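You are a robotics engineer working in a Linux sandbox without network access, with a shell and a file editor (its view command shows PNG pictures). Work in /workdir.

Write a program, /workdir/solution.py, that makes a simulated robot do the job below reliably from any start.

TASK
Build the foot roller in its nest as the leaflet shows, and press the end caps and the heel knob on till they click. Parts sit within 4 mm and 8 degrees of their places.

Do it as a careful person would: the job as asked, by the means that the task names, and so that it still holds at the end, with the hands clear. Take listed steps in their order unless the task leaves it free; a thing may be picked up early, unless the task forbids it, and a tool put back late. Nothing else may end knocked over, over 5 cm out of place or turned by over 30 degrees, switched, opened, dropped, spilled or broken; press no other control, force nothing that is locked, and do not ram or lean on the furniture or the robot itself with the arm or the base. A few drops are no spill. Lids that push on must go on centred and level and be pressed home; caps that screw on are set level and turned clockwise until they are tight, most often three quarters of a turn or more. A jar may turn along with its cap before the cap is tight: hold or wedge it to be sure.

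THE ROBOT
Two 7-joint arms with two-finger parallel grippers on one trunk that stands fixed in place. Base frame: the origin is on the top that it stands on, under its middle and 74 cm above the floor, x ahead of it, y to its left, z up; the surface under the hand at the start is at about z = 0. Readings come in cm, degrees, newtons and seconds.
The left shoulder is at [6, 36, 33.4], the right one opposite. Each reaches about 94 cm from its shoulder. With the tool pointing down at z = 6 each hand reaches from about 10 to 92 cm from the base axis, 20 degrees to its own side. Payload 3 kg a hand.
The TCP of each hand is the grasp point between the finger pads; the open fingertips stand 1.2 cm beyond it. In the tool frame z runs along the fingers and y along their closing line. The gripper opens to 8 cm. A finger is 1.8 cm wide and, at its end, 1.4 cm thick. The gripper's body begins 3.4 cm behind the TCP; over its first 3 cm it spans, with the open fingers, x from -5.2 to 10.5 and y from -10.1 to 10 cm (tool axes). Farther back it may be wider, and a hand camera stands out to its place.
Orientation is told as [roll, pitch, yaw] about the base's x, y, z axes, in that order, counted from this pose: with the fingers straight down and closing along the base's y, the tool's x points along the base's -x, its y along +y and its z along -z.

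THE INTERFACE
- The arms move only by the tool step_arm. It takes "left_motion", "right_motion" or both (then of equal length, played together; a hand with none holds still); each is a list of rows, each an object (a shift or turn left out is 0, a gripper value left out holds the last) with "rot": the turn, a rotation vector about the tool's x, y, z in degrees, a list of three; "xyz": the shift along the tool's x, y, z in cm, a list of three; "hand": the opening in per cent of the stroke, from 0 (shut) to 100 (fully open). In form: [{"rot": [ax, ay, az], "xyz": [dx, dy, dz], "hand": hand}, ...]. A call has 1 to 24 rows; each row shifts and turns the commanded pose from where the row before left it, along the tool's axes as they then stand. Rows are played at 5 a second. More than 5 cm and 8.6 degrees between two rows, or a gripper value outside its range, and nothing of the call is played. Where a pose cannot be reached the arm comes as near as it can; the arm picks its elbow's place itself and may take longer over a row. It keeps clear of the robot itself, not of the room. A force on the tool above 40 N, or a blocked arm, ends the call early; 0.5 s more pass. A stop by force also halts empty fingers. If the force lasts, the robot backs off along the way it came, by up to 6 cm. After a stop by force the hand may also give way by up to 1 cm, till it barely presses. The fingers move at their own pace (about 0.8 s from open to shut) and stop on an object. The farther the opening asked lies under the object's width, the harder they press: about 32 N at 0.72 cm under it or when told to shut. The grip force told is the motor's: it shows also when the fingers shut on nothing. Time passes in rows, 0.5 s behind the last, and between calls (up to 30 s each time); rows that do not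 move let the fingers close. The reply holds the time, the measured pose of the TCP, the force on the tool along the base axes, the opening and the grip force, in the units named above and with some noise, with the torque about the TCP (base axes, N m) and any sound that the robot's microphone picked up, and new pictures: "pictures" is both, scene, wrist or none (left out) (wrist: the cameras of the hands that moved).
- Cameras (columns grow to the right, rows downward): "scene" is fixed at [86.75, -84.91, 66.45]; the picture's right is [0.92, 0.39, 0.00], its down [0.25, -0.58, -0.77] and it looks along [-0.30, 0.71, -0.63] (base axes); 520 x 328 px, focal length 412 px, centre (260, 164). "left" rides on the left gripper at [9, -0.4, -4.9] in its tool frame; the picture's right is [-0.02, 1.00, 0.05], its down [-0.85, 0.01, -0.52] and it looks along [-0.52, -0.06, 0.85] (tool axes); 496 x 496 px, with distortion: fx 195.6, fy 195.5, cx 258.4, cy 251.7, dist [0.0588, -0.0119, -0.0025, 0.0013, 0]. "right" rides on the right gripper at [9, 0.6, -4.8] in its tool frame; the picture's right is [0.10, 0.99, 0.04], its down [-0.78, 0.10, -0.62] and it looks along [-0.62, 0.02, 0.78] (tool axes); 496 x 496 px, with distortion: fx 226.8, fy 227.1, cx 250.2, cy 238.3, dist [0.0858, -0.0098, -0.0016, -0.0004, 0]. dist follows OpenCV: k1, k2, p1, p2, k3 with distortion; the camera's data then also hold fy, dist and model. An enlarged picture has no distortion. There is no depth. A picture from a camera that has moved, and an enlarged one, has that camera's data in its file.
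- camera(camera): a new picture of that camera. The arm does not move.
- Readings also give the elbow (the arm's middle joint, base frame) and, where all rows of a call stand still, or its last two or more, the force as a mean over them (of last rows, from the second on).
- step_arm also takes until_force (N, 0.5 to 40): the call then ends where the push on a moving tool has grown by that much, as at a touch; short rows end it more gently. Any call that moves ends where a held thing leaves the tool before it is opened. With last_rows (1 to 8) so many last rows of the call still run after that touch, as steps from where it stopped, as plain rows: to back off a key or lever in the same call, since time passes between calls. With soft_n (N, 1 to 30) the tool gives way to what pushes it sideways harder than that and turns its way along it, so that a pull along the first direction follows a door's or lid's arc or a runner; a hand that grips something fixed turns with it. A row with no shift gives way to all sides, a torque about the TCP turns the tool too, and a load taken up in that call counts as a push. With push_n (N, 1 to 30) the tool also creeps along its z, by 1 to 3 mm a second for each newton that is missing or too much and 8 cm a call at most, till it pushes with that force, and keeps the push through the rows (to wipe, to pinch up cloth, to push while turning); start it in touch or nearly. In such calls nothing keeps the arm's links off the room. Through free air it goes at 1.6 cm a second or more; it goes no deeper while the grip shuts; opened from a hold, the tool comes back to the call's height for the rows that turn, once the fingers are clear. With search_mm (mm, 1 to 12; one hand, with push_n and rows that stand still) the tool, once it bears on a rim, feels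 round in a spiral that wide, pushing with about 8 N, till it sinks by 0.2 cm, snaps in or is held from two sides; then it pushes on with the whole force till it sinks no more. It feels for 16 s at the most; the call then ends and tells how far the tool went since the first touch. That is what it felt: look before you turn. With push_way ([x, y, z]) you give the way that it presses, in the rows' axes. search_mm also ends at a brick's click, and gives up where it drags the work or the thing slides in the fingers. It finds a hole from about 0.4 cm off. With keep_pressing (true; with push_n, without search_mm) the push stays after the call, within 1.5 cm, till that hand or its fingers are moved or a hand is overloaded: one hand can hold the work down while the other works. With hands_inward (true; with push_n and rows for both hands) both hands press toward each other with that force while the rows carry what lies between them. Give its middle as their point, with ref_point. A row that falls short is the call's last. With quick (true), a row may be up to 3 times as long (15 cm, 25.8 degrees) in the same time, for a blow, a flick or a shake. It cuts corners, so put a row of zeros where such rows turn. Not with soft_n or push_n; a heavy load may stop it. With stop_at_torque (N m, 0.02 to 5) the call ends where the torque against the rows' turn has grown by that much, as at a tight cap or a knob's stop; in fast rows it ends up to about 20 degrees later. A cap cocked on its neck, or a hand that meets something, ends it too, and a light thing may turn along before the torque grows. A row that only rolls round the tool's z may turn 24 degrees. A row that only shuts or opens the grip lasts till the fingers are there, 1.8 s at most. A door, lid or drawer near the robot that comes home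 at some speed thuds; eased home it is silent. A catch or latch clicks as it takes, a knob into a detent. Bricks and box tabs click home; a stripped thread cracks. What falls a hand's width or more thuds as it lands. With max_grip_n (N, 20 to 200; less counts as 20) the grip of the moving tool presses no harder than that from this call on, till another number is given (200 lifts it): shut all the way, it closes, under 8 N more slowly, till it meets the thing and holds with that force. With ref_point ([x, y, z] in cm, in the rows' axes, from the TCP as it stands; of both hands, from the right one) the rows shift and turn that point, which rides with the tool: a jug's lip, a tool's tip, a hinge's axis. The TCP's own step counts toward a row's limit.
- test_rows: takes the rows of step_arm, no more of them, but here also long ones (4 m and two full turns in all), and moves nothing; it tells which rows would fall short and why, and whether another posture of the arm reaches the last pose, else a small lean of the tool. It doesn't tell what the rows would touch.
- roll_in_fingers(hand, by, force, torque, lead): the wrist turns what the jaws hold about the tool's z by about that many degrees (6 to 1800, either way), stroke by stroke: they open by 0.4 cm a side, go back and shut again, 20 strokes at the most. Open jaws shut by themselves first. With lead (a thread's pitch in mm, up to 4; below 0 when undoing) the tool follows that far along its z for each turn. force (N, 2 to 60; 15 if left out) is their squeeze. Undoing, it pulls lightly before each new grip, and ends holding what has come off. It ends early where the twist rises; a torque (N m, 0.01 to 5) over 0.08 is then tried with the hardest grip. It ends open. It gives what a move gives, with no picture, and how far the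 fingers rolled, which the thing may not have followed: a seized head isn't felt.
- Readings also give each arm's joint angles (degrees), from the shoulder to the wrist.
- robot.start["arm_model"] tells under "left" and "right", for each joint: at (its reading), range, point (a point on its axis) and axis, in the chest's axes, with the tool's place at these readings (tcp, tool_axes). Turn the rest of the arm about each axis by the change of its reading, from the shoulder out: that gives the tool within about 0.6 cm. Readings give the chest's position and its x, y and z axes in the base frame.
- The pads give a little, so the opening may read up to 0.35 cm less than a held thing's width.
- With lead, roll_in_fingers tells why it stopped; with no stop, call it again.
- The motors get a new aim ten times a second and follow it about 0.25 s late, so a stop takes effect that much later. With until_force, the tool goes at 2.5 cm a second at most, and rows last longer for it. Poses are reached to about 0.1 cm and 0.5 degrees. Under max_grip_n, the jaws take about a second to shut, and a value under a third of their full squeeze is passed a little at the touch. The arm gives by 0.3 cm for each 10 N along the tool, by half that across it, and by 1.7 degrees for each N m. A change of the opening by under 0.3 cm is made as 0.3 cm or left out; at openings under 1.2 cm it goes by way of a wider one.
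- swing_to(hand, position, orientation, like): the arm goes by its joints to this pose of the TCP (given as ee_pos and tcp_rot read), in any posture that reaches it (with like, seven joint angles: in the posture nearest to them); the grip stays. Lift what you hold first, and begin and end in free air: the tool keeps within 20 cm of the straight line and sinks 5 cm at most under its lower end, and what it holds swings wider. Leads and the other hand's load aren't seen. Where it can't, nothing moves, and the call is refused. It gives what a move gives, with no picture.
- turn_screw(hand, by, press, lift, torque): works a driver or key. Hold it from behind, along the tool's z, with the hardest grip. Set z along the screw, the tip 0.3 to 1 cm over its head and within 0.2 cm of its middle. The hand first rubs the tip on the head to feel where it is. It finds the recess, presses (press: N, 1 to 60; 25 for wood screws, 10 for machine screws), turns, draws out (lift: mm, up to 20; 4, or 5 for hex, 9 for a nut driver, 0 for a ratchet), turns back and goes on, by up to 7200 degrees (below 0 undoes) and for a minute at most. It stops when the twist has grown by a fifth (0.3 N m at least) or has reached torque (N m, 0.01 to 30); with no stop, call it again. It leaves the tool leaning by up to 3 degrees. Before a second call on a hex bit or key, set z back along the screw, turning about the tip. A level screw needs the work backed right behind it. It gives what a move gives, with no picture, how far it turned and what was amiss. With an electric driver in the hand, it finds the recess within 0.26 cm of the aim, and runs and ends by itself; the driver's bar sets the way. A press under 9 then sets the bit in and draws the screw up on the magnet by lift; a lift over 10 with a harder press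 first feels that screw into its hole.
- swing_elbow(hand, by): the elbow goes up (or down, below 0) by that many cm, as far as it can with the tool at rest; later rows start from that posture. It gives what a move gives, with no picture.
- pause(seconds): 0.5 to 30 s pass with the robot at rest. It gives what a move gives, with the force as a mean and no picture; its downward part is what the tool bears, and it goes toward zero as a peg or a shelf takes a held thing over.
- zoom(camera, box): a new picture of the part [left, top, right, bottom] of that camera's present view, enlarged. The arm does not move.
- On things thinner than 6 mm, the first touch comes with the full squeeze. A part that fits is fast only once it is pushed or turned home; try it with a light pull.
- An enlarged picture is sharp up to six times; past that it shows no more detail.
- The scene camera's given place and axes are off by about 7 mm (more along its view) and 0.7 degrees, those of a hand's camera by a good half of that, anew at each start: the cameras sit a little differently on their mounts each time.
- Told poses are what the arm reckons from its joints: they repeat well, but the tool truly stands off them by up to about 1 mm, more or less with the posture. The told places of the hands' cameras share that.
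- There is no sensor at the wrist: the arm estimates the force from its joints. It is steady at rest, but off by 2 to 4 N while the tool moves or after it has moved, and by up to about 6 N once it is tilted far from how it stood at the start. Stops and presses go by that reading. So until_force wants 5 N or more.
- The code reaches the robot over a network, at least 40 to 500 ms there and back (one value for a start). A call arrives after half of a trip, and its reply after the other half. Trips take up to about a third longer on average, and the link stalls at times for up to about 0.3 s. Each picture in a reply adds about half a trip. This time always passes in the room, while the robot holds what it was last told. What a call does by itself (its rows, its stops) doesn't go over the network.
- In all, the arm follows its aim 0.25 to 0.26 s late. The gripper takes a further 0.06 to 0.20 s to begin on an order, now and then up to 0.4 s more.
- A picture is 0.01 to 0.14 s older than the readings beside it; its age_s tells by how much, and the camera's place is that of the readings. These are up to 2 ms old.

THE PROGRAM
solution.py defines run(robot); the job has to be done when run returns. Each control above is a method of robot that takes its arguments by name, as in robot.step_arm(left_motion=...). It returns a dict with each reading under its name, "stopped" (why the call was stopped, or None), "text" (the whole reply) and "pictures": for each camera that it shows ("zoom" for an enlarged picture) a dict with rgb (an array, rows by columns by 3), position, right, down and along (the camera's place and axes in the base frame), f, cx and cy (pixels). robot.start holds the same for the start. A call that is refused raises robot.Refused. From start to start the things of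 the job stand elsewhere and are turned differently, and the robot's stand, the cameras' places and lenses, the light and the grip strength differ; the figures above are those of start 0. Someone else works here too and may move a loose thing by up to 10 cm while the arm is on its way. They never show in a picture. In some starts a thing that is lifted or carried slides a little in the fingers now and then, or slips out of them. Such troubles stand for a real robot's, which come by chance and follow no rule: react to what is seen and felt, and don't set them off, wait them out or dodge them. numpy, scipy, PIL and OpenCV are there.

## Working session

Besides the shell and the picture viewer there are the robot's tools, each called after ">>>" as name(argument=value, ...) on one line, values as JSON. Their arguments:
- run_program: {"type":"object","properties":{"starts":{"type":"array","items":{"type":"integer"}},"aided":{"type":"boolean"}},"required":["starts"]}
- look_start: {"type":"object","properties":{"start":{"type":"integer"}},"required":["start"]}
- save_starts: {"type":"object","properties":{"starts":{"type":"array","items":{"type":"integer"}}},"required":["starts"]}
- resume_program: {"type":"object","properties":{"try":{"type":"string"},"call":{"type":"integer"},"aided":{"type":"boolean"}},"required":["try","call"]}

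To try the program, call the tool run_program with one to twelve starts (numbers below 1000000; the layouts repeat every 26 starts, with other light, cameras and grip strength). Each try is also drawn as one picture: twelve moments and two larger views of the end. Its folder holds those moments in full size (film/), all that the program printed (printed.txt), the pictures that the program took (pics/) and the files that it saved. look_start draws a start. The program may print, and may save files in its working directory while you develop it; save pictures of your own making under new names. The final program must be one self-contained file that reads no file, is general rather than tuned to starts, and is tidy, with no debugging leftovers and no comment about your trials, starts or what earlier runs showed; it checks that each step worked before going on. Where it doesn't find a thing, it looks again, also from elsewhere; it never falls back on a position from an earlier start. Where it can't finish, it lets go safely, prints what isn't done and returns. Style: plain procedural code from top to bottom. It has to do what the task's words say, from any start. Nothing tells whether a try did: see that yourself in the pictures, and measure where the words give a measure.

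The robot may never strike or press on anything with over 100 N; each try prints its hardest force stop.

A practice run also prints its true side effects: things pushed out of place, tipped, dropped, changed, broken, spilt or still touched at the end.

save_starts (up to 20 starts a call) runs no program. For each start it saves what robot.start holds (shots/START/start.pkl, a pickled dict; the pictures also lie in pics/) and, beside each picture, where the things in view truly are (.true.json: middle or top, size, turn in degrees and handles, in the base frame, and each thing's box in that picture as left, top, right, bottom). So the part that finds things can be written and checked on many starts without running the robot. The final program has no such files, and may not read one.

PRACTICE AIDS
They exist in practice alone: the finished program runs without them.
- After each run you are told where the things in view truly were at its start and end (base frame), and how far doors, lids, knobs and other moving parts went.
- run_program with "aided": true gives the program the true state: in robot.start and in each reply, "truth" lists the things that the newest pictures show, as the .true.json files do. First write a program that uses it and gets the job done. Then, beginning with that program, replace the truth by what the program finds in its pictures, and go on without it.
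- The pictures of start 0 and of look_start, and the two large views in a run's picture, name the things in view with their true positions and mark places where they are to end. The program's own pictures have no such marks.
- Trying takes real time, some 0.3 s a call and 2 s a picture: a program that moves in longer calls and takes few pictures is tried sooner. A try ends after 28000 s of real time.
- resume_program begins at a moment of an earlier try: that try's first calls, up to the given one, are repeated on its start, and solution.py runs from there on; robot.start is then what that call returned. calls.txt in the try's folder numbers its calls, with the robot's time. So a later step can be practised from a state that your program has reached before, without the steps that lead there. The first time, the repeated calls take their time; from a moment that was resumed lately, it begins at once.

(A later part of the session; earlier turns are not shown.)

View /workdir/v/a.png

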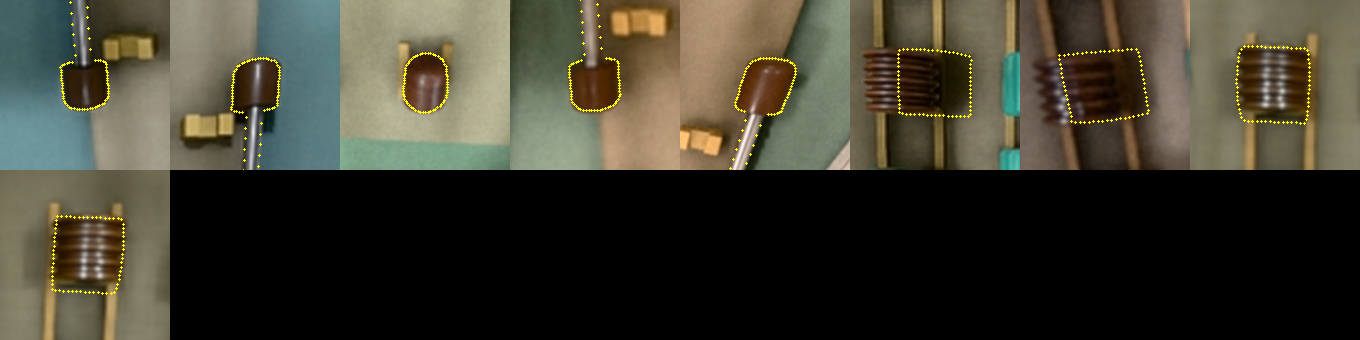

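```bash
cd /workdir && ls && cat src/1_core.py
```

```text
dev
lib.py
mont.py
pics
runs
shots
solution.py
src
start0
t.py
truths.txt
v
"""Builds the foot roller: three rows of rollers with their axles, the end caps, the heel knob.

Lengths are in cm and angles in degrees. Work coordinates have their origin on the board under
the middle of the frame's middle row, x away from the knob's socket and y toward the side from
which the axles go in. They are scaled with the kit, so that the rows lie 6 apart.
"""
from itertools import product

import cv2
import numpy as np
from scipy.ndimage import gaussian_filter, gaussian_filter1d
from scipy.spatial.transform import Rotation

X, Y, Z = np.eye(3)
HANDS = ("left", "right")
OTHER = {"left": "right", "right": "left"}
SIDE = {"left": 1, "right": -1}

# The kit, in work coordinates.
ROWS = (6.0, 0.0, -6.0)
WALL_IN, WALL_OUT, WALL_TOP, WALL_LOW = 5.958, 7.131, 4.068, 2.314
HOLE_Z, ROLLER_Z, TABLE_Z = 2.95, 2.75, -0.5
ROLLER_LENGTH, AXLE_TIP = 2.895, 16.8
SOCKET = np.array([-11.817, 0.0, 2.325])
HOLDER = np.array([-14.0, 35.3, 1.3])
FRAME_BOXES = np.array(
    [((-14.21, -6, 0), (9.07, 6, 1.017)), ((-13.2, -1.4, 0), (-10.4, 1.4, SOCKET[2]))]
    + [((x0, y, 0), (9.08, y + WALL_OUT - WALL_IN, top)) for y in (-WALL_OUT, WALL_IN)
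       for x0, top in ((-14.27, WALL_LOW), (-8.95, 3.3), (-8.33, WALL_TOP))]
    + [((x + dx, -6, 0), (x + dx + 0.12, 6, 1.923)) for x in ROWS for dx in (-1.71, 1.59)])
BOARD_BOXES = np.array(
    [((-19.8, -37, -1), (11.1, 38.8, 0)), ((-15.5, -8.3, 0), (10.2, 8.3, 0.7)),
     ((-15.1, 34.2, 0), (-12.9, 36.4, 1.3))]
    + [((x - 1.4, 33.8, 0), (x + 1.4, 36.8, 0.3)) for x in (6.3, 0.4, -5.5)]
    + [((x - 1.1, y - 0.5, 0), (x + 1.1, y + 0.5, 1.6))
       for x in (-9.3, -13.2, -17.1) for y in (15.5, 24.2)])
LEAFLET_WIDTH, LEAFLET_SLANT, LEAFLET_LEAN = 41.0, 30.0, 31.0

# Each part is turned about its axis: convex pieces, given as (place along the axis, radius).
# A part's centre is where it is gripped. The axis points to the tip, the bore or the peg.
BALL = [(-1.75 * np.cos(t), 1.75 * np.sin(t)) for t in np.linspace(0.1, 3.04, 16)]
SHAPES = {
    "brown": [[(-1.447, 1.7), (1.447, 1.7)]],
    "teal": [[(-1.447, 1.66), (1.447, 1.66)]],
    "axle": [[(-1.03, 0.6), (-0.9, 0.88), (-0.6, 1.05), (1.02, 1.05)],
             [(1.02, 0.36), (AXLE_TIP - 0.7, 0.36), (AXLE_TIP, 0.12)]],
    "cap": [[(-1.05, 0.6), (-0.92, 0.88), (-0.62, 1.05), (1.05, 1.05)]],
    "knob": [BALL, [(1.6, 0.7), (2.0, 1.05), (2.45, 1.15)], [(2.45, 0.55), (3.4, 0.55), (3.55, 0.42)]],
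}

COLOURS = ("brown", "teal")
SURE = 0.4  # the least score at which a part counts as seen

NOW = {}    # the latest readings
ARM = {}    # each arm's joints
EYE = {}    # each hand camera's mount and its correction
WORK = {}   # where the frame and the leaflet stand
HELD = {}   # what each hand holds, in tool coordinates
PARTS = []  # the parts seen so far, in base coordinates


# ---------------------------------------------------------------- geometry

def norm(v):
    return np.linalg.norm(v, axis=-1)


def unit(v):
    return v / (norm(v)[..., None] + 1e-12)


def turn(axis, degrees=1.0):
    return Rotation.from_rotvec(np.radians(degrees) * np.asarray(axis)).as_matrix()


def angle(a, b):
    return np.degrees(np.arccos(np.clip(unit(a) @ unit(b), -1, 1)))


def basis(axis, up):
    """Axes with x along axis and z as near to up as can be."""
    across = unit(np.cross(up + [1e-6, 2e-6, 0], axis))
    return np.c_[axis, across, np.cross(axis, across)]


def to_base(point):
    return WORK["origin"] + WORK["scale"] * np.asarray(point, float) @ WORK["axes"].T


def to_work(point):
    return (point - WORK["origin"]) @ WORK["axes"] / WORK["scale"]


def heading_of(way):
    x, y, _ = way @ WORK["axes"]
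    return np.degrees(np.arctan2(y, x))


def tool_axes(heading, lean=0.0, roll=0.0):
    """Fingers down with the camera toward heading; a lean over 0 lowers the camera."""
    return WORK["axes"] @ turn(Z, heading) @ turn(X, roll) @ turn(Y, lean) @ np.diag([1.0, -1, -1])


def note(reply):
    NOW.update(reply)
    return reply


def pose(hand):
    tilt = Rotation.from_euler("xyz", NOW[hand + "_tcp_rot"], degrees=True).as_matrix()
    return np.array(NOW[hand + "_ee_pos"], float), tilt @ np.diag([-1.0, 1, -1])


def joints(hand):
    return np.array(NOW[hand + "_joint angles"], float)


def opening(hand):
    return NOW[hand + "_grip_width"]


def force(hand):
    return np.array(NOW[hand + "_wrist_force"], float)


def carried(part, place, axes):
    """A part given in tool coordinates, in base coordinates."""
    return dict(part, centre=place + axes @ part["centre"], axis=axes @ part["axis"])


def in_tool(part, place, axes):
    return dict(part, centre=(part["centre"] - place) @ axes, axis=part["axis"] @ axes)


def pieces(kind):
    return [WORK["scale"] * np.array(piece) for piece in SHAPES[kind]]


def width_of(kind):
    return 2 * pieces(kind)[0][:, 1].max()


# ---------------------------------------------------------------- the arms

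def load_arms(start):
    for hand in HANDS:
        arm = {key: np.array(value, float) for key, value in start["arm_model"][hand].items()}
        arm["point"] += start["chest position"]
        arm["tcp"] += start["chest position"]
        arm["axis"] = unit(arm["axis"])
        arm["tool_axes"] = Rotation.from_matrix(arm["tool_axes"].T).as_matrix()
        ARM[hand] = arm


def forward(hand, q):
    """The tool's place and axes, and each joint's point and axis, at joint angles q."""
    arm = ARM[hand]
    turns = Rotation.from_rotvec(np.radians(q - arm["at"])[:, None] * arm["axis"]).as_matrix()
    total, shift, points, ways = np.eye(3), np.zeros(3), [], []
    for point, way, step in zip(arm["point"], arm["axis"], turns):
        points.append(total @ point + shift)
        ways.append(total @ way)
        total = total @ step
        shift = points[-1] - total @ point
    return total @ arm["tcp"] + shift, total @ arm["tool_axes"], np.array(points), np.array(ways)


def solve(hand, place, axes, q):
    """Joint angles near q for a pose, well inside their ranges and with the elbow up, or None."""
    low = ARM[hand]["range"][:, 0] + [10, 8, 10, 32, 10, 6, 12]
    high = ARM[hand]["range"][:, 1] - [10, 8, 10, 5, 10, 6, 12]
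    upright = np.array([0, 0, 1e-5, 0, 1e-6, 0, 0])
    q = np.array(q, float)
    for _ in range(60):
        at, stand, points, ways = forward(hand, q)
        error = np.r_[place - at, 20 * Rotation.from_matrix(axes @ stand.T).as_rotvec()]
        jacobian = np.radians(np.c_[np.cross(ways, at - points), 20 * ways])
        over = np.clip(q, low, high) - q
        limit = 0.01 * (over != 0)
        damping = np.diag(limit + upright + 2e-5 + 1e-4 * min(error @ error, 30))
        step = np.linalg.solve(jacobian @ jacobian.T + damping,
                               jacobian @ error + limit * over - upright * q)
        q += step * 20 / max(20, abs(step).max())
        if abs(step).max() < 0.1:
            break
    return q if norm(error) + 0.05 * abs(over).max() < 0.15 else None


def postures(hand, place, axes):
    """The postures that reach a pose, the most upright one first."""
    out = place - 21 * axes[:, 2] - ARM[hand]["point"][0]
    if norm(out) > 81:
        return []
    azimuth = np.degrees(np.arctan2(out[1], out[0]))
    yaw = np.degrees(np.arctan2(-axes[0, 1], axes[1, 1]))
    wrist = (SIDE[hand] * (yaw - azimuth) + 225) % 360 - 225
    found = [solve(hand, place, axes, [-SIDE[hand] * azimuth, 30, 0, 110, 0, 40, last])
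             for last in (wrist, wrist - 360, wrist + 360) if -245 < last < 155]
    return sorted((q for q in found if q is not None and abs(q[2]) < 70), key=lambda q: abs(q[2]))


# ---------------------------------------------------------------- keeping clear

def hand_balls(hand, place, axes, width, load=None):
    """Balls (x, y, z, radius) that stand for a gripper and its load."""
    half = width / 2
    balls = [(x, side * (half + y), z, 0.25) for x in (-0.65, 0.65) for side in (-1, 1)
             for y, z in ((0.25, 0.95), (1.15, 0.9), (1.2, -0.4))]
    balls += [(0, side * (half + 1.4), -2.2, 1.1) for side in (-1, 1)]
    balls += [(0, y, z, radius) for y in np.linspace(-8.2, 8.2, 9) for z, radius in ((-5.5, 2.6), (-8.5, 3))]
    balls += [(x, y, -3.9, 0.7) for x in (-1.5, 1.5) for y in (-9.8, 9.8)]
    balls += [(-4.5, y, z, 1.1) for y in (-1, 1) for z in (-4.6, -7.2)]
    balls += [(0, 0, -13.5, 5), (0, 0, -18, 5.2), (0, 0, -24, 5.2), (6, 0, -8.5, 1.8)]
    balls += [(*(EYE[hand]["place"] - 1.6 * EYE[hand]["axes"][:, 2]), 2.8)]
    if load:
        for piece in pieces(load["kind"]):
            radius, first, last = piece[:, 1].max(), piece[0, 0], piece[-1, 0]
            along = np.linspace(first, last, 10) if last - first > 5 else [(first + last) / 2]
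            balls += [(*(load["centre"] + t * load["axis"]), 1.2 * radius) for t in along]
    balls = np.array(balls)
    return np.c_[place + balls[:, :3] @ axes.T, balls[:, 3]]


def arm_balls(hand, q):
    """Balls for the elbow, the forearm and the wrist."""
    _, _, points, ways = forward(hand, q)
    elbow, wrist, left = points[3], points[5], ways[5]
    back = ways[4] * np.sign(ways[4] @ (elbow - wrist))
    return np.array([(*elbow, 10), (*wrist, 5.8), (*(wrist + 8 * left), 5.6),
                     (*(wrist + 10 * back + 7 * left), 5), (*(wrist + 20 * back + left), 6.5),
                     (*(wrist + 29 * back), 7), (*(wrist + points[6]) / 2, 5.2)])


def body_balls(hand, q):
    place, axes = forward(hand, q)[:2]
    return np.r_[hand_balls(hand, place, axes, opening(hand), HELD.get(hand)), arm_balls(hand, q)]


def box_gap(excess):
    return norm(np.maximum(excess, 0)) + np.minimum(excess.max(-1), 0)


def ball_gap(balls, others):
    return (norm(balls[:, None, :3] - others[:, :3]) - balls[:, None, 3] - others[:, 3]).min()


def leaflet_gap(points):
    front, along, up = np.moveaxis((points - WORK["leaflet"][0]) @ WORK["leaflet"][1], -1, 0)
    cos, sin = np.cos(np.radians(LEAFLET_LEAN)), np.sin(np.radians(LEAFLET_LEAN))
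    return np.max([front * cos + up * sin, abs(along) - LEAFLET_WIDTH / 2 - 1,
                   up - LEAFLET_SLANT * cos, -front - 20], 0) - 0.4 - 0.04 * up.clip(0, 26)


def clearance(balls, skip=None):
    """The least gap between balls and the table, the kit, the leaflet and the robot's feet."""
    points, scale = balls[:, :3], WORK["scale"]
    local = to_work(points)
    boxes = np.r_[FRAME_BOXES, BOARD_BOXES]
    excess = np.maximum(boxes[:, 0] - local[:, None], local[:, None] - boxes[:, 1])
    gaps = [scale * (local[:, 2] - TABLE_Z), scale * box_gap(excess).min(1), leaflet_gap(points)]
    for part in PARTS:
        if part is not skip:
            along = (points - part["centre"]) @ part["axis"]
            out = norm(points - part["centre"] - along[:, None] * part["axis"])
            for piece in pieces(part["kind"]):
                beyond = np.maximum(piece[0, 0] - along, along - piece[-1, 0])
                gaps.append(box_gap(np.c_[beyond, out - piece[:, 1].max()]))
    feet = [(0, 0, z, 7) for z in range(0, 70, 6)]
    feet += [(*ARM[hand]["point"][0, :2], z, radius) for hand in HANDS
             for z, radius in ((0, 10), (7, 8), (14, 7), (21, 7.5), (33, 11))]
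    return min((np.min(gaps, 0) - balls[:, 3]).min(), ball_gap(balls, np.array(feet)))


def reach(hand, poses, width, skip=None, margin=0.1, beside=None):
    """Joint angles at the first pose, from which the arm passes through all poses, or None."""
    grippers = [hand_balls(hand, place, axes, width) for place, axes in poses]

    def free(balls):
        return clearance(balls, skip) > margin and (beside is None or ball_gap(balls, beside) > 2)

    if not free(np.vstack(grippers)):
        return None
    for first in postures(hand, *poses[0]):
        path = [first]
        for place, axes in poses[1:]:
            q = solve(hand, place, axes, path[-1])
            if q is None or abs(q - path[-1]).max() > 60:
                break
            path.append(q)
        if len(path) == len(poses) and free(np.vstack([arm_balls(hand, q) for q in path])):
            return first
    return None


# ---------------------------------------------------------------- moving

def rows_to(hand, place, axes, step):
    start, stand = pose(hand)
    twist = Rotation.from_matrix(stand.T @ axes).as_rotvec(degrees=True)
    count = int(min(max(norm(place - start) / step, norm(twist) / 6), 23)) + 1
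    return [{"xyz": ((place - start) @ stand @ turn(twist, i / count) / count).tolist(),
             "rot": (twist / count).tolist()} for i in range(count)]


def glide(robot, hand, place, axes=None, step=2.0, **options):
    """A short straight move; tells whether the tool got there."""
    axes = pose(hand)[1] if axes is None else axes
    reply = note(robot.step_arm(**{hand + "_motion": rows_to(hand, place, axes, step)}, **options))
    return not reply["stopped"] and norm(pose(hand)[0] - place) < 0.4


def set_jaws(robot, hand, width):
    note(robot.step_arm(**{hand + "_motion": [{"hand": float(np.clip(width / 0.08, 0, 100))}]}))


def route(hand, goal):
    """Postures to swing through, from the present one to the goal, that keep clear of everything."""
    start, other = joints(hand), body_balls(OTHER[hand], joints(OTHER[hand]))
    here, there = forward(hand, start)[0], forward(hand, goal)[0]

    def gap(qs):
        balls = np.vstack([body_balls(hand, q) for q in qs])
        return min(clearance(balls), ball_gap(balls, other) - 1.5)

    need = min(1.5, gap([start, goal]) - 0.2)
    ahead, aside = WORK["axes"][:, 0], SIDE[hand] * WORK["axes"][:, 1]
    detours = sorted((up * Z + out * ahead + back * aside
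                      for up, out, back in product((0, 5, 12, 24), (0, 9, 20), (0, 14, -10))), key=norm)
    best = (-np.inf, [goal])
    for detour, stops in [(0, ())] + list(product(detours, ((0.5,), (0.2, 0.5, 0.8), (0, 0.33, 0.67, 1)))):
        path = [start]
        for t in stops:
            q = start + t * (goal - start)
            place, axes = forward(hand, q)[:2]
            place[2] = here[2] + t * (there[2] - here[2])
            path.append(solve(hand, place + detour, axes, q))
        path = [q for q in path if q is not None] + [goal]
        least = gap([q for a, b in zip(path, path[1:])
                     for q in np.linspace(a, b, 4 + int(abs(b - a).max() / 6))])
        if least > best[0]:
            best = (least, path[1:])
        if least >= need:
            break
    return best[1] if best[0] >= min(need, 0.3) else None


def travel(robot, hand, goal, alone=True):
    """Swings an arm to a posture, by default with the other arm out of the way."""
    if alone:
        park(robot, OTHER[hand])
    if abs(joints(hand) - goal).max() < 0.5:
        return True
    path = route(hand, goal)
    for q in path or ():
        place, axes = forward(hand, q)[:2]
        told = Rotation.from_matrix(axes @ np.diag([-1.0, 1, -1])).as_euler("xyz", degrees=True)
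        try:
            reply = note(robot.swing_to(hand=hand, position=place.tolist(),
                                        orientation=told.tolist(), like=q.tolist()))
        except robot.Refused:
            return False
        if reply["stopped"] or norm(pose(hand)[0] - place) > 1:
            return False
    return path is not None


def park(robot, hand):
    out = to_base([10, 45 * SIDE[hand], 0]) - ARM[hand]["point"][0]
    q = np.array([-SIDE[hand] * np.degrees(np.arctan2(out[1], out[0])) - 50, -28, 0, 150, 0, 58, -45])
    if norm(forward(hand, q)[0] - pose(hand)[0]) > 3:
        travel(robot, hand, q, alone=False)
```

```bash
cd /workdir && cat src/2_see.py src/3_frame.py
```

```text
# ---------------------------------------------------------------- pictures

def as_view(picture, camera):
    """A picture with its camera's axes, and the hands as they stood, since they hide things."""
    axes = Rotation.from_matrix(np.c_[picture["right"], picture["down"], picture["along"]]).as_matrix()
    view = dict(picture, camera=camera, told=(np.array(picture["position"], float), axes),
                hands={hand: (*pose(hand), opening(hand)) for hand in HANDS})
    return corrected(view, EYE[camera]["error"] if camera in EYE else np.zeros(6))


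def corrected(view, error):
    place, axes = view["told"]
    return dict(view, place=place + axes @ error[:3], axes=axes @ turn(error[3:]))


def load_eyes(start):
    for hand in HANDS:
        view, (place, axes) = as_view(start["pictures"][hand], hand), pose(hand)
        EYE[hand] = dict(view, place=(view["place"] - place) @ axes, axes=axes.T @ view["axes"],
                         error=np.zeros(6))


def project(view, points):
    x, y, z = np.moveaxis((points - view["place"]) @ view["axes"], -1, 0)
    z = np.maximum(z, 0.4 * np.hypot(x, y) + 1e-6)
    x, y = x / z, y / z
    if view.get("dist") is not None:
        k1, k2, p1, p2, k3 = view["dist"]
        r = x * x + y * y
        gain = 1 + r * (k1 + r * (k2 + r * k3))
        x, y = (x * gain + 2 * p1 * x * y + p2 * (r + 2 * x * x),
                y * gain + 2 * p2 * x * y + p1 * (r + 2 * y * y))
    return np.stack([view["f"] * x + view["cx"], view.get("fy", view["f"]) * y + view["cy"]], -1)


def sample(image, pixels):
    grid = pixels.reshape(len(pixels), -1, 2).astype(np.float32)
    values = cv2.remap(image, grid, None, cv2.INTER_LINEAR, borderMode=cv2.BORDER_REPLICATE)
    return values.reshape(pixels.shape[:-1] + image.shape[2:]).astype(float)


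def unhidden(points, eye, boxes):
    """Which points the eye sees past all boxes."""
    ray = eye - points + 1e-9
    clear = np.ones(points.shape[:-1], bool)
    for low, high in boxes:
        a, b = (low + 0.02 - points) / ray, (high - 0.02 - points) / ray
        enter, leave = np.minimum(a, b).max(-1), np.maximum(a, b).min(-1)
        clear &= (enter > leave) | (leave < 0) | (enter > 1)
    return clear


def past_hands(points, eye, hands, camera):
    clear = np.ones(points.shape[:-1], bool)
    for hand, (place, axes, width) in hands.items():
        boxes = [((-2.1, -10.3, -11), (2.1, 10.3, -3.2))]
        for inner, outer, tip in ((-0.05, 1.55, 1.2), (0.6, 2.8, -0.6)):
            boxes += [((-0.97, width / 2 + inner, -4), (0.97, width / 2 + outer, tip)),
                      ((-0.97, -width / 2 - outer, -4), (0.97, -width / 2 - inner, tip))]
        if hand != camera:
            boxes += [((-5.3, -2.2, -10), (11.6, 2.2, -3.8)), ((-5, -5, -30), (5, 5, -10))]
        clear &= unhidden((points - place) @ axes, (eye - place) @ axes, np.array(boxes))
    return clear


def in_picture(view, pixels):
    return ((pixels > 2) & (pixels < np.array(view["rgb"].shape[1::-1]) - 3)).all(-1)


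def in_sight(view, points):
    return in_picture(view, project(view, points)) & past_hands(points, view["place"], view["hands"], view["camera"])


def snap(robot, hand, target=None, radius=0.0):
    """A picture from a hand's camera: all that it sees, or enlarged round a ball."""
    eye, (place, axes) = EYE[hand], pose(hand)
    size = len(eye["rgb"])
    middle, half = np.full(2, size / 2), size / 2
    if target is not None:
        point = (target - place) @ axes - eye["axes"] @ eye["error"][:3]
        across = basis(unit(point - eye["place"]), X).T[1:]
        rim = project(eye, point + radius * np.r_[across, -across])
        half = np.clip(0.5 * np.ptp(rim, axis=0).max(), size / 11, size / 2)
        middle = np.clip(project(eye, point), half, size - half)
    box = [int(round(v)) for v in (*(middle - half), *(middle + half))]
    return as_view(robot.zoom(camera=hand, box=box)["pictures"]["zoom"], hand)


def lookout(hand, target, headings, leans, distances, beside=None):
    """A posture from which the hand's camera has the target ahead of its fingers, or None."""
    for distance, heading, lean in product(distances, headings, leans):
        axes = tool_axes(heading, *lean)
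        eye = target - distance * axes @ [-0.45, 0, 0.89]
        if beside is not None:
            other = OTHER[hand]
            near = target + np.r_[np.eye(3), -np.eye(3)] * 0.3
            if not past_hands(near, eye, {other: (*pose(other), opening(other))}, hand).all():
                continue
        q = reach(hand, [(eye - axes @ EYE[hand]["place"], axes)], 8, margin=2, beside=beside)
        if q is not None:
            return q
    return None


def plan_view(view, origin, axes, xs, ys):
    """The picture laid on a plane, as logarithms of its colours, and where it shows the plane."""
    points = origin + xs[:, None, None] * axes[:, 0] + ys[:, None] * axes[:, 1]
    return np.log(sample(view["rgb"], project(view, points)) + 6), in_sight(view, points)


# ---------------------------------------------------------------- finding the frame and the leaflet

def best_fit(views, origin, yaws, cell, spread, rate):
    """Tries places within spread of origin, and yaws; rate judges them by the tints of rectangles."""
    count, margin = int(spread / cell), int(45 / cell)
    grid = cell * np.arange(-count - margin, count + margin + 1)
    tints = 0
    for view in views:
        colour, seen = plan_view(view, origin, np.eye(3), grid, grid)
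        red, green, blue = np.moveaxis(colour, -1, 0)
        tints += np.dstack([(green - red).clip(-0.05, 0.25), (red - blue).clip(0.2, 1), seen]) * seen[..., None]
    found = []
    for yaw in yaws:
        spin = cv2.getRotationMatrix2D((count + margin,) * 2, -float(yaw), 1)
        sums = cv2.integral(cv2.warpAffine(tints, spin, tints.shape[:2]))

        def corner(x, y):
            i, j = margin + int(x / cell), margin + int(y / cell)
            return sums[i:i + 2 * count, j:j + 2 * count]

        def mean(tint, *rectangles):
            total = sum(corner(x0, y0) + corner(x1, y1) - corner(x0, y1) - corner(x1, y0)
                        for x0, x1, y0, y1 in rectangles)
            return total[..., ("green", "warm").index(tint)] / (total[..., 2] + 20)

        score = rate(mean)
        i, j = np.unravel_index(score.argmax(), score.shape)
        shift = cell * np.array([i - count - 0.5, j - count - 0.5, 0])
        found.append((score[i, j], origin + turn(Z, yaw) @ shift, turn(Z, yaw)))
    return max(found, key=lambda fit: fit[0])


def find_board(views):
    """The board on the green table, with the warm wood of the frame in its middle."""
    def rate(mean):
        outside = mean("green", (-23, -20, -37, 39), (11, 14, -37, 39), (-20, 11, -40, -37), (-20, 11, 39, 42))
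        inside = mean("green", (-20, -17, -37, 39), (8, 11, -37, 39), (-17, 8, -37, -34), (-17, 8, 36, 39))
        bare = np.maximum(mean("warm", (-14, 9, -16, -10)), mean("warm", (-7, 9, 10, 30)))
        return np.maximum(outside - inside, 0) * (mean("warm", (-14, 9, -7, 7)) - bare)

    _, origin, axes = best_fit(views, np.array([55.0, -5, 0.5]), range(-90, 90, 2), 1.0, 30, rate)
    WORK.update(origin=origin, axes=axes, scale=1.0)


def find_leaflet(views):
    """The leaflet's foot: a pale strip on the green table behind the board."""
    def rate(mean):
        around = mean("green", (0, 2.5, -20, 20), (-2.5, 0, -25, -21), (-2.5, 0, 21, 25))
        return around - mean("green", (-2.5, 0, -20.5, 20.5))

    yaws = np.arange(-24, 25) - heading_of(X)
    WORK["leaflet"] = best_fit(views, to_base([-35, 4, TABLE_Z]), yaws, 0.5, 13, rate)[1:]


def line_marks(a, b, count):
    """Points along an edge, each with the edge's direction."""
    points = np.linspace(a, b, count)
    return np.c_[points, np.tile(unit(points[1] - points[0]), (count, 1))]


def frame_marks():
    marks = [line_marks((x, -5, 1.017), (x, 5, 1.017), 10) for x in (-14.21, 9.068)]
    for side in (-1, 1):
        marks.append(line_marks((-6, side * WALL_OUT, 0), (4.5, side * WALL_OUT, 0), 8))
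        for y in (side * WALL_IN, side * WALL_OUT):
            marks += [line_marks((-7.5, y, WALL_TOP), (7.5, y, WALL_TOP), 16),
                      line_marks((-13.4, y, WALL_LOW), (-10.4, y, WALL_LOW), 5),
                      line_marks((-9.57, y, 2.665), (-8.8, y, 3.542), 3),
                      line_marks((9.084, y, 0.8), (9.084, y, 2.8), 3),
                      line_marks((-14.269, y, 0.5), (-14.269, y, 1.5), 2)]
        for x, (dx, z) in product(ROWS, ((0.756, 1.017), (1.653, 1.923))):
            marks.append(line_marks((x + side * dx, -4.5, z), (x + side * dx, 4.5, z), 6))
    ring = np.array([turn(Z, degrees)[:, :2].T.ravel() for degrees in range(0, 360, 20)])
    marks += [np.c_[SOCKET + radius * ring[:, :3], ring[:, 3:]] for radius in (0.605, 1.525)]
    return np.vstack(marks)


def pad_marks(view):
    """The outer and the lower edge of the black pads of the hand that took the picture."""
    place, axes, width = view["hands"][view["camera"]]
    y = width / 2
    marks = np.vstack([line_marks((0.87, side * (y + y0), z0), (0.87, side * (y + y1), z1), 3)
                       for side in (-1, 1) for y0, z0, y1, z1 in ((0.96, -0.3, 0.96, 0.6), (0.3, 1, 0.75, 1))])
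    return place + marks[:, :3] @ axes.T, marks[:, 3:] @ axes.T


def marks_in_sight(view):
    marks = frame_marks()
    marks = marks[unhidden(marks[:, :3], to_work(view["place"]), FRAME_BOXES)]
    points = to_base(marks[:, :3])
    clear = in_sight(view, points)
    for part in PARTS + [carried(load, *view["hands"][hand][:2]) for hand, load in HELD.items()]:
        miss = norm(np.cross(unit(points - view["place"]), part["centre"] - view["place"]))
        clear &= miss > 0.7 * width_of(part["kind"])
    return points[clear], marks[clear, 3:] @ WORK["axes"].T


def with_normals(view, points, ways):
    pixels = project(view, points)
    return pixels, unit(project(view, points + 0.01 * ways) - pixels)[:, ::-1] * [1, -1]


def contrast(slope):
    grey = slope.mean(-1)
    return np.hypot(grey, 2 * norm(slope - grey[..., None]))


def match_edges(view, points, ways, span):
    """For each point, the nearest strong edge within span: which have one, where, and its normal."""
    pixels, normals = with_normals(view, points, ways)
    far = max(2.0, span * view["f"] / np.median(norm(points - view["place"])))
    steps = np.arange(-far - 2, far + 2, 0.25)
    lines = pixels[:, None] + steps[:, None] * normals[:, None]
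    beside = (normals[:, ::-1] * [1.5, -1.5])[:, None]
    colours = np.mean([sample(view["rgb"], lines + i * beside) for i in (-1, 0, 1)], 0)
    strength = contrast(4 * gaussian_filter1d(colours, 3.2, axis=1, order=1))
    peaks = (strength >= np.roll(strength, 1, 1)) & (strength > np.roll(strength, -1, 1))
    score = strength * peaks * np.exp(-(steps / far) ** 2) * (abs(steps) < far + 1)
    return (score.max(1) > 2) & in_picture(view, pixels), lines[np.arange(len(lines)), score.argmax(1)], normals


def moved_frame(points, change):
    """Frame points after a shift, a turn and a change of scale."""
    return WORK["origin"] + change[:3] + (1 + change[4]) * (points - WORK["origin"]) @ turn(Z, change[3]).T


def seek_frame(view):
    """The change of the frame's pose, within some centimetres, that best lays its edges on the picture."""
    points, ways = marks_in_sight(view)
    _, normals = with_normals(view, points, ways)
    sight = WORK["origin"] - view["place"]
    blur = 0.1 * view["f"] / norm(sight)
    image = np.log(view["rgb"] + np.float32(20))
    down, right = [gaussian_filter(image, (1.2, 1.2, 0), order=order) for order in ((1, 0, 0), (0, 1, 0))]
    maps = np.array([gaussian_filter(np.tanh(25 * contrast(np.cos(t) * right + np.sin(t) * down)), blur)
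                     for t in np.arange(8) * np.pi / 8])
    maps -= np.roll(maps, 4, 0)
    facing = np.round(np.arctan2(normals[:, 1], normals[:, 0]) * 8 / np.pi).astype(int) % 8
    shifts = np.array(list(product(np.arange(-4.5, 4.6, 0.25), np.arange(-4.5, 4.6, 0.25), [0])))
    found = []
    for yaw, depth in product(np.arange(-4.5, 5, 1.5), np.arange(-0.1, 0.11, 0.04)):
        change = np.r_[depth * sight, yaw, 0]
        pixels = project(view, moved_frame(points, change) + shifts[:, None])
        pixels = pixels.round().astype(int).clip(0, len(image) - 1)
        score = maps[facing, pixels[..., 1], pixels[..., 0]].mean(1)
        found.append((score.max(), change + np.r_[shifts[score.argmax()], 0, 0]))
    return max(found, key=lambda fit: fit[0])[1]


def robust_fit(misses, start, doubt, tolerance, weights):
    """Values that make the misses small, outliers aside, and that stay near 0 within their doubt."""
    values, free = np.array(start, float), np.flatnonzero(doubt)
    pull = 1 / np.array(doubt, float)[free] ** 2
    for _ in range(3):
        miss = misses(values)
        slopes = np.array([(misses(values + nudge) - miss) / 1e-4 for nudge in 1e-4 * np.eye(len(values))[free]])
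        step = np.zeros(len(free))
        for _ in range(6):
            rest = miss + step @ slopes
            trust = weights / (1 + (rest / max(tolerance, 1.5 * np.median(abs(rest)))) ** 2)
            step -= np.linalg.solve((slopes * trust) @ slopes.T + np.diag(pull),
                                    (slopes * trust) @ rest + pull * (values[free] + step))
        values[free] += step
    return values


def fit_frame(views, doubt, spans, seek=False, eyes=False):
    """Fits the frame's pose and scale to its edges; with eyes, also the errors of the hands' cameras.

    Returns the share of the edges that the pictures show where they then should be.
    """
    share = 0.0
    for span in spans:
        matches = []
        for view in views:
            view = corrected(view, EYE[view["camera"]]["error"])
            points, ways = marks_in_sight(view)
            if len(points) < 25:
                continue
            guess = moved_frame(points, seek_frame(view)) if seek else points
            matches.append((view, True, points, *match_edges(view, guess, ways, span)))
            if eyes and not seek:
                points, ways = pad_marks(view)
                matches.append((view, False, points, *match_edges(view, points, ways, span)))
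        if not matches:
            return 0.0

        def misses(change):
            errors, out = dict(zip(HANDS, change[5:].reshape(2, 6))), []
            for view, on_frame, points, _, pixels, normals in matches:
                view = corrected(view, EYE[view["camera"]]["error"] + errors[view["camera"]])
                miss = project(view, moved_frame(points, change) if on_frame else points) - pixels
                out.append((miss * normals).sum(1) * (20 if on_frame else 10) / view["f"])
            return np.concatenate(out)

        weights = np.concatenate([found * (50 if on_frame else 2000) for _, on_frame, _, found, _, _ in matches])
        change = robust_fit(misses, np.zeros(17), [*doubt] + [0.5 * eyes] * 12, span / 3, weights)
        share = np.mean((abs(misses(change)) < 0.1) & (weights > 0))
        WORK.update(origin=WORK["origin"] + change[:3], axes=turn(Z, change[3]) @ WORK["axes"],
                    scale=WORK["scale"] * (1 + change[4]))
        for hand, error in zip(HANDS, change[5:].reshape(2, 6)):
            EYE[hand]["error"] = EYE[hand]["error"] + error
        seek = False
    return share
```

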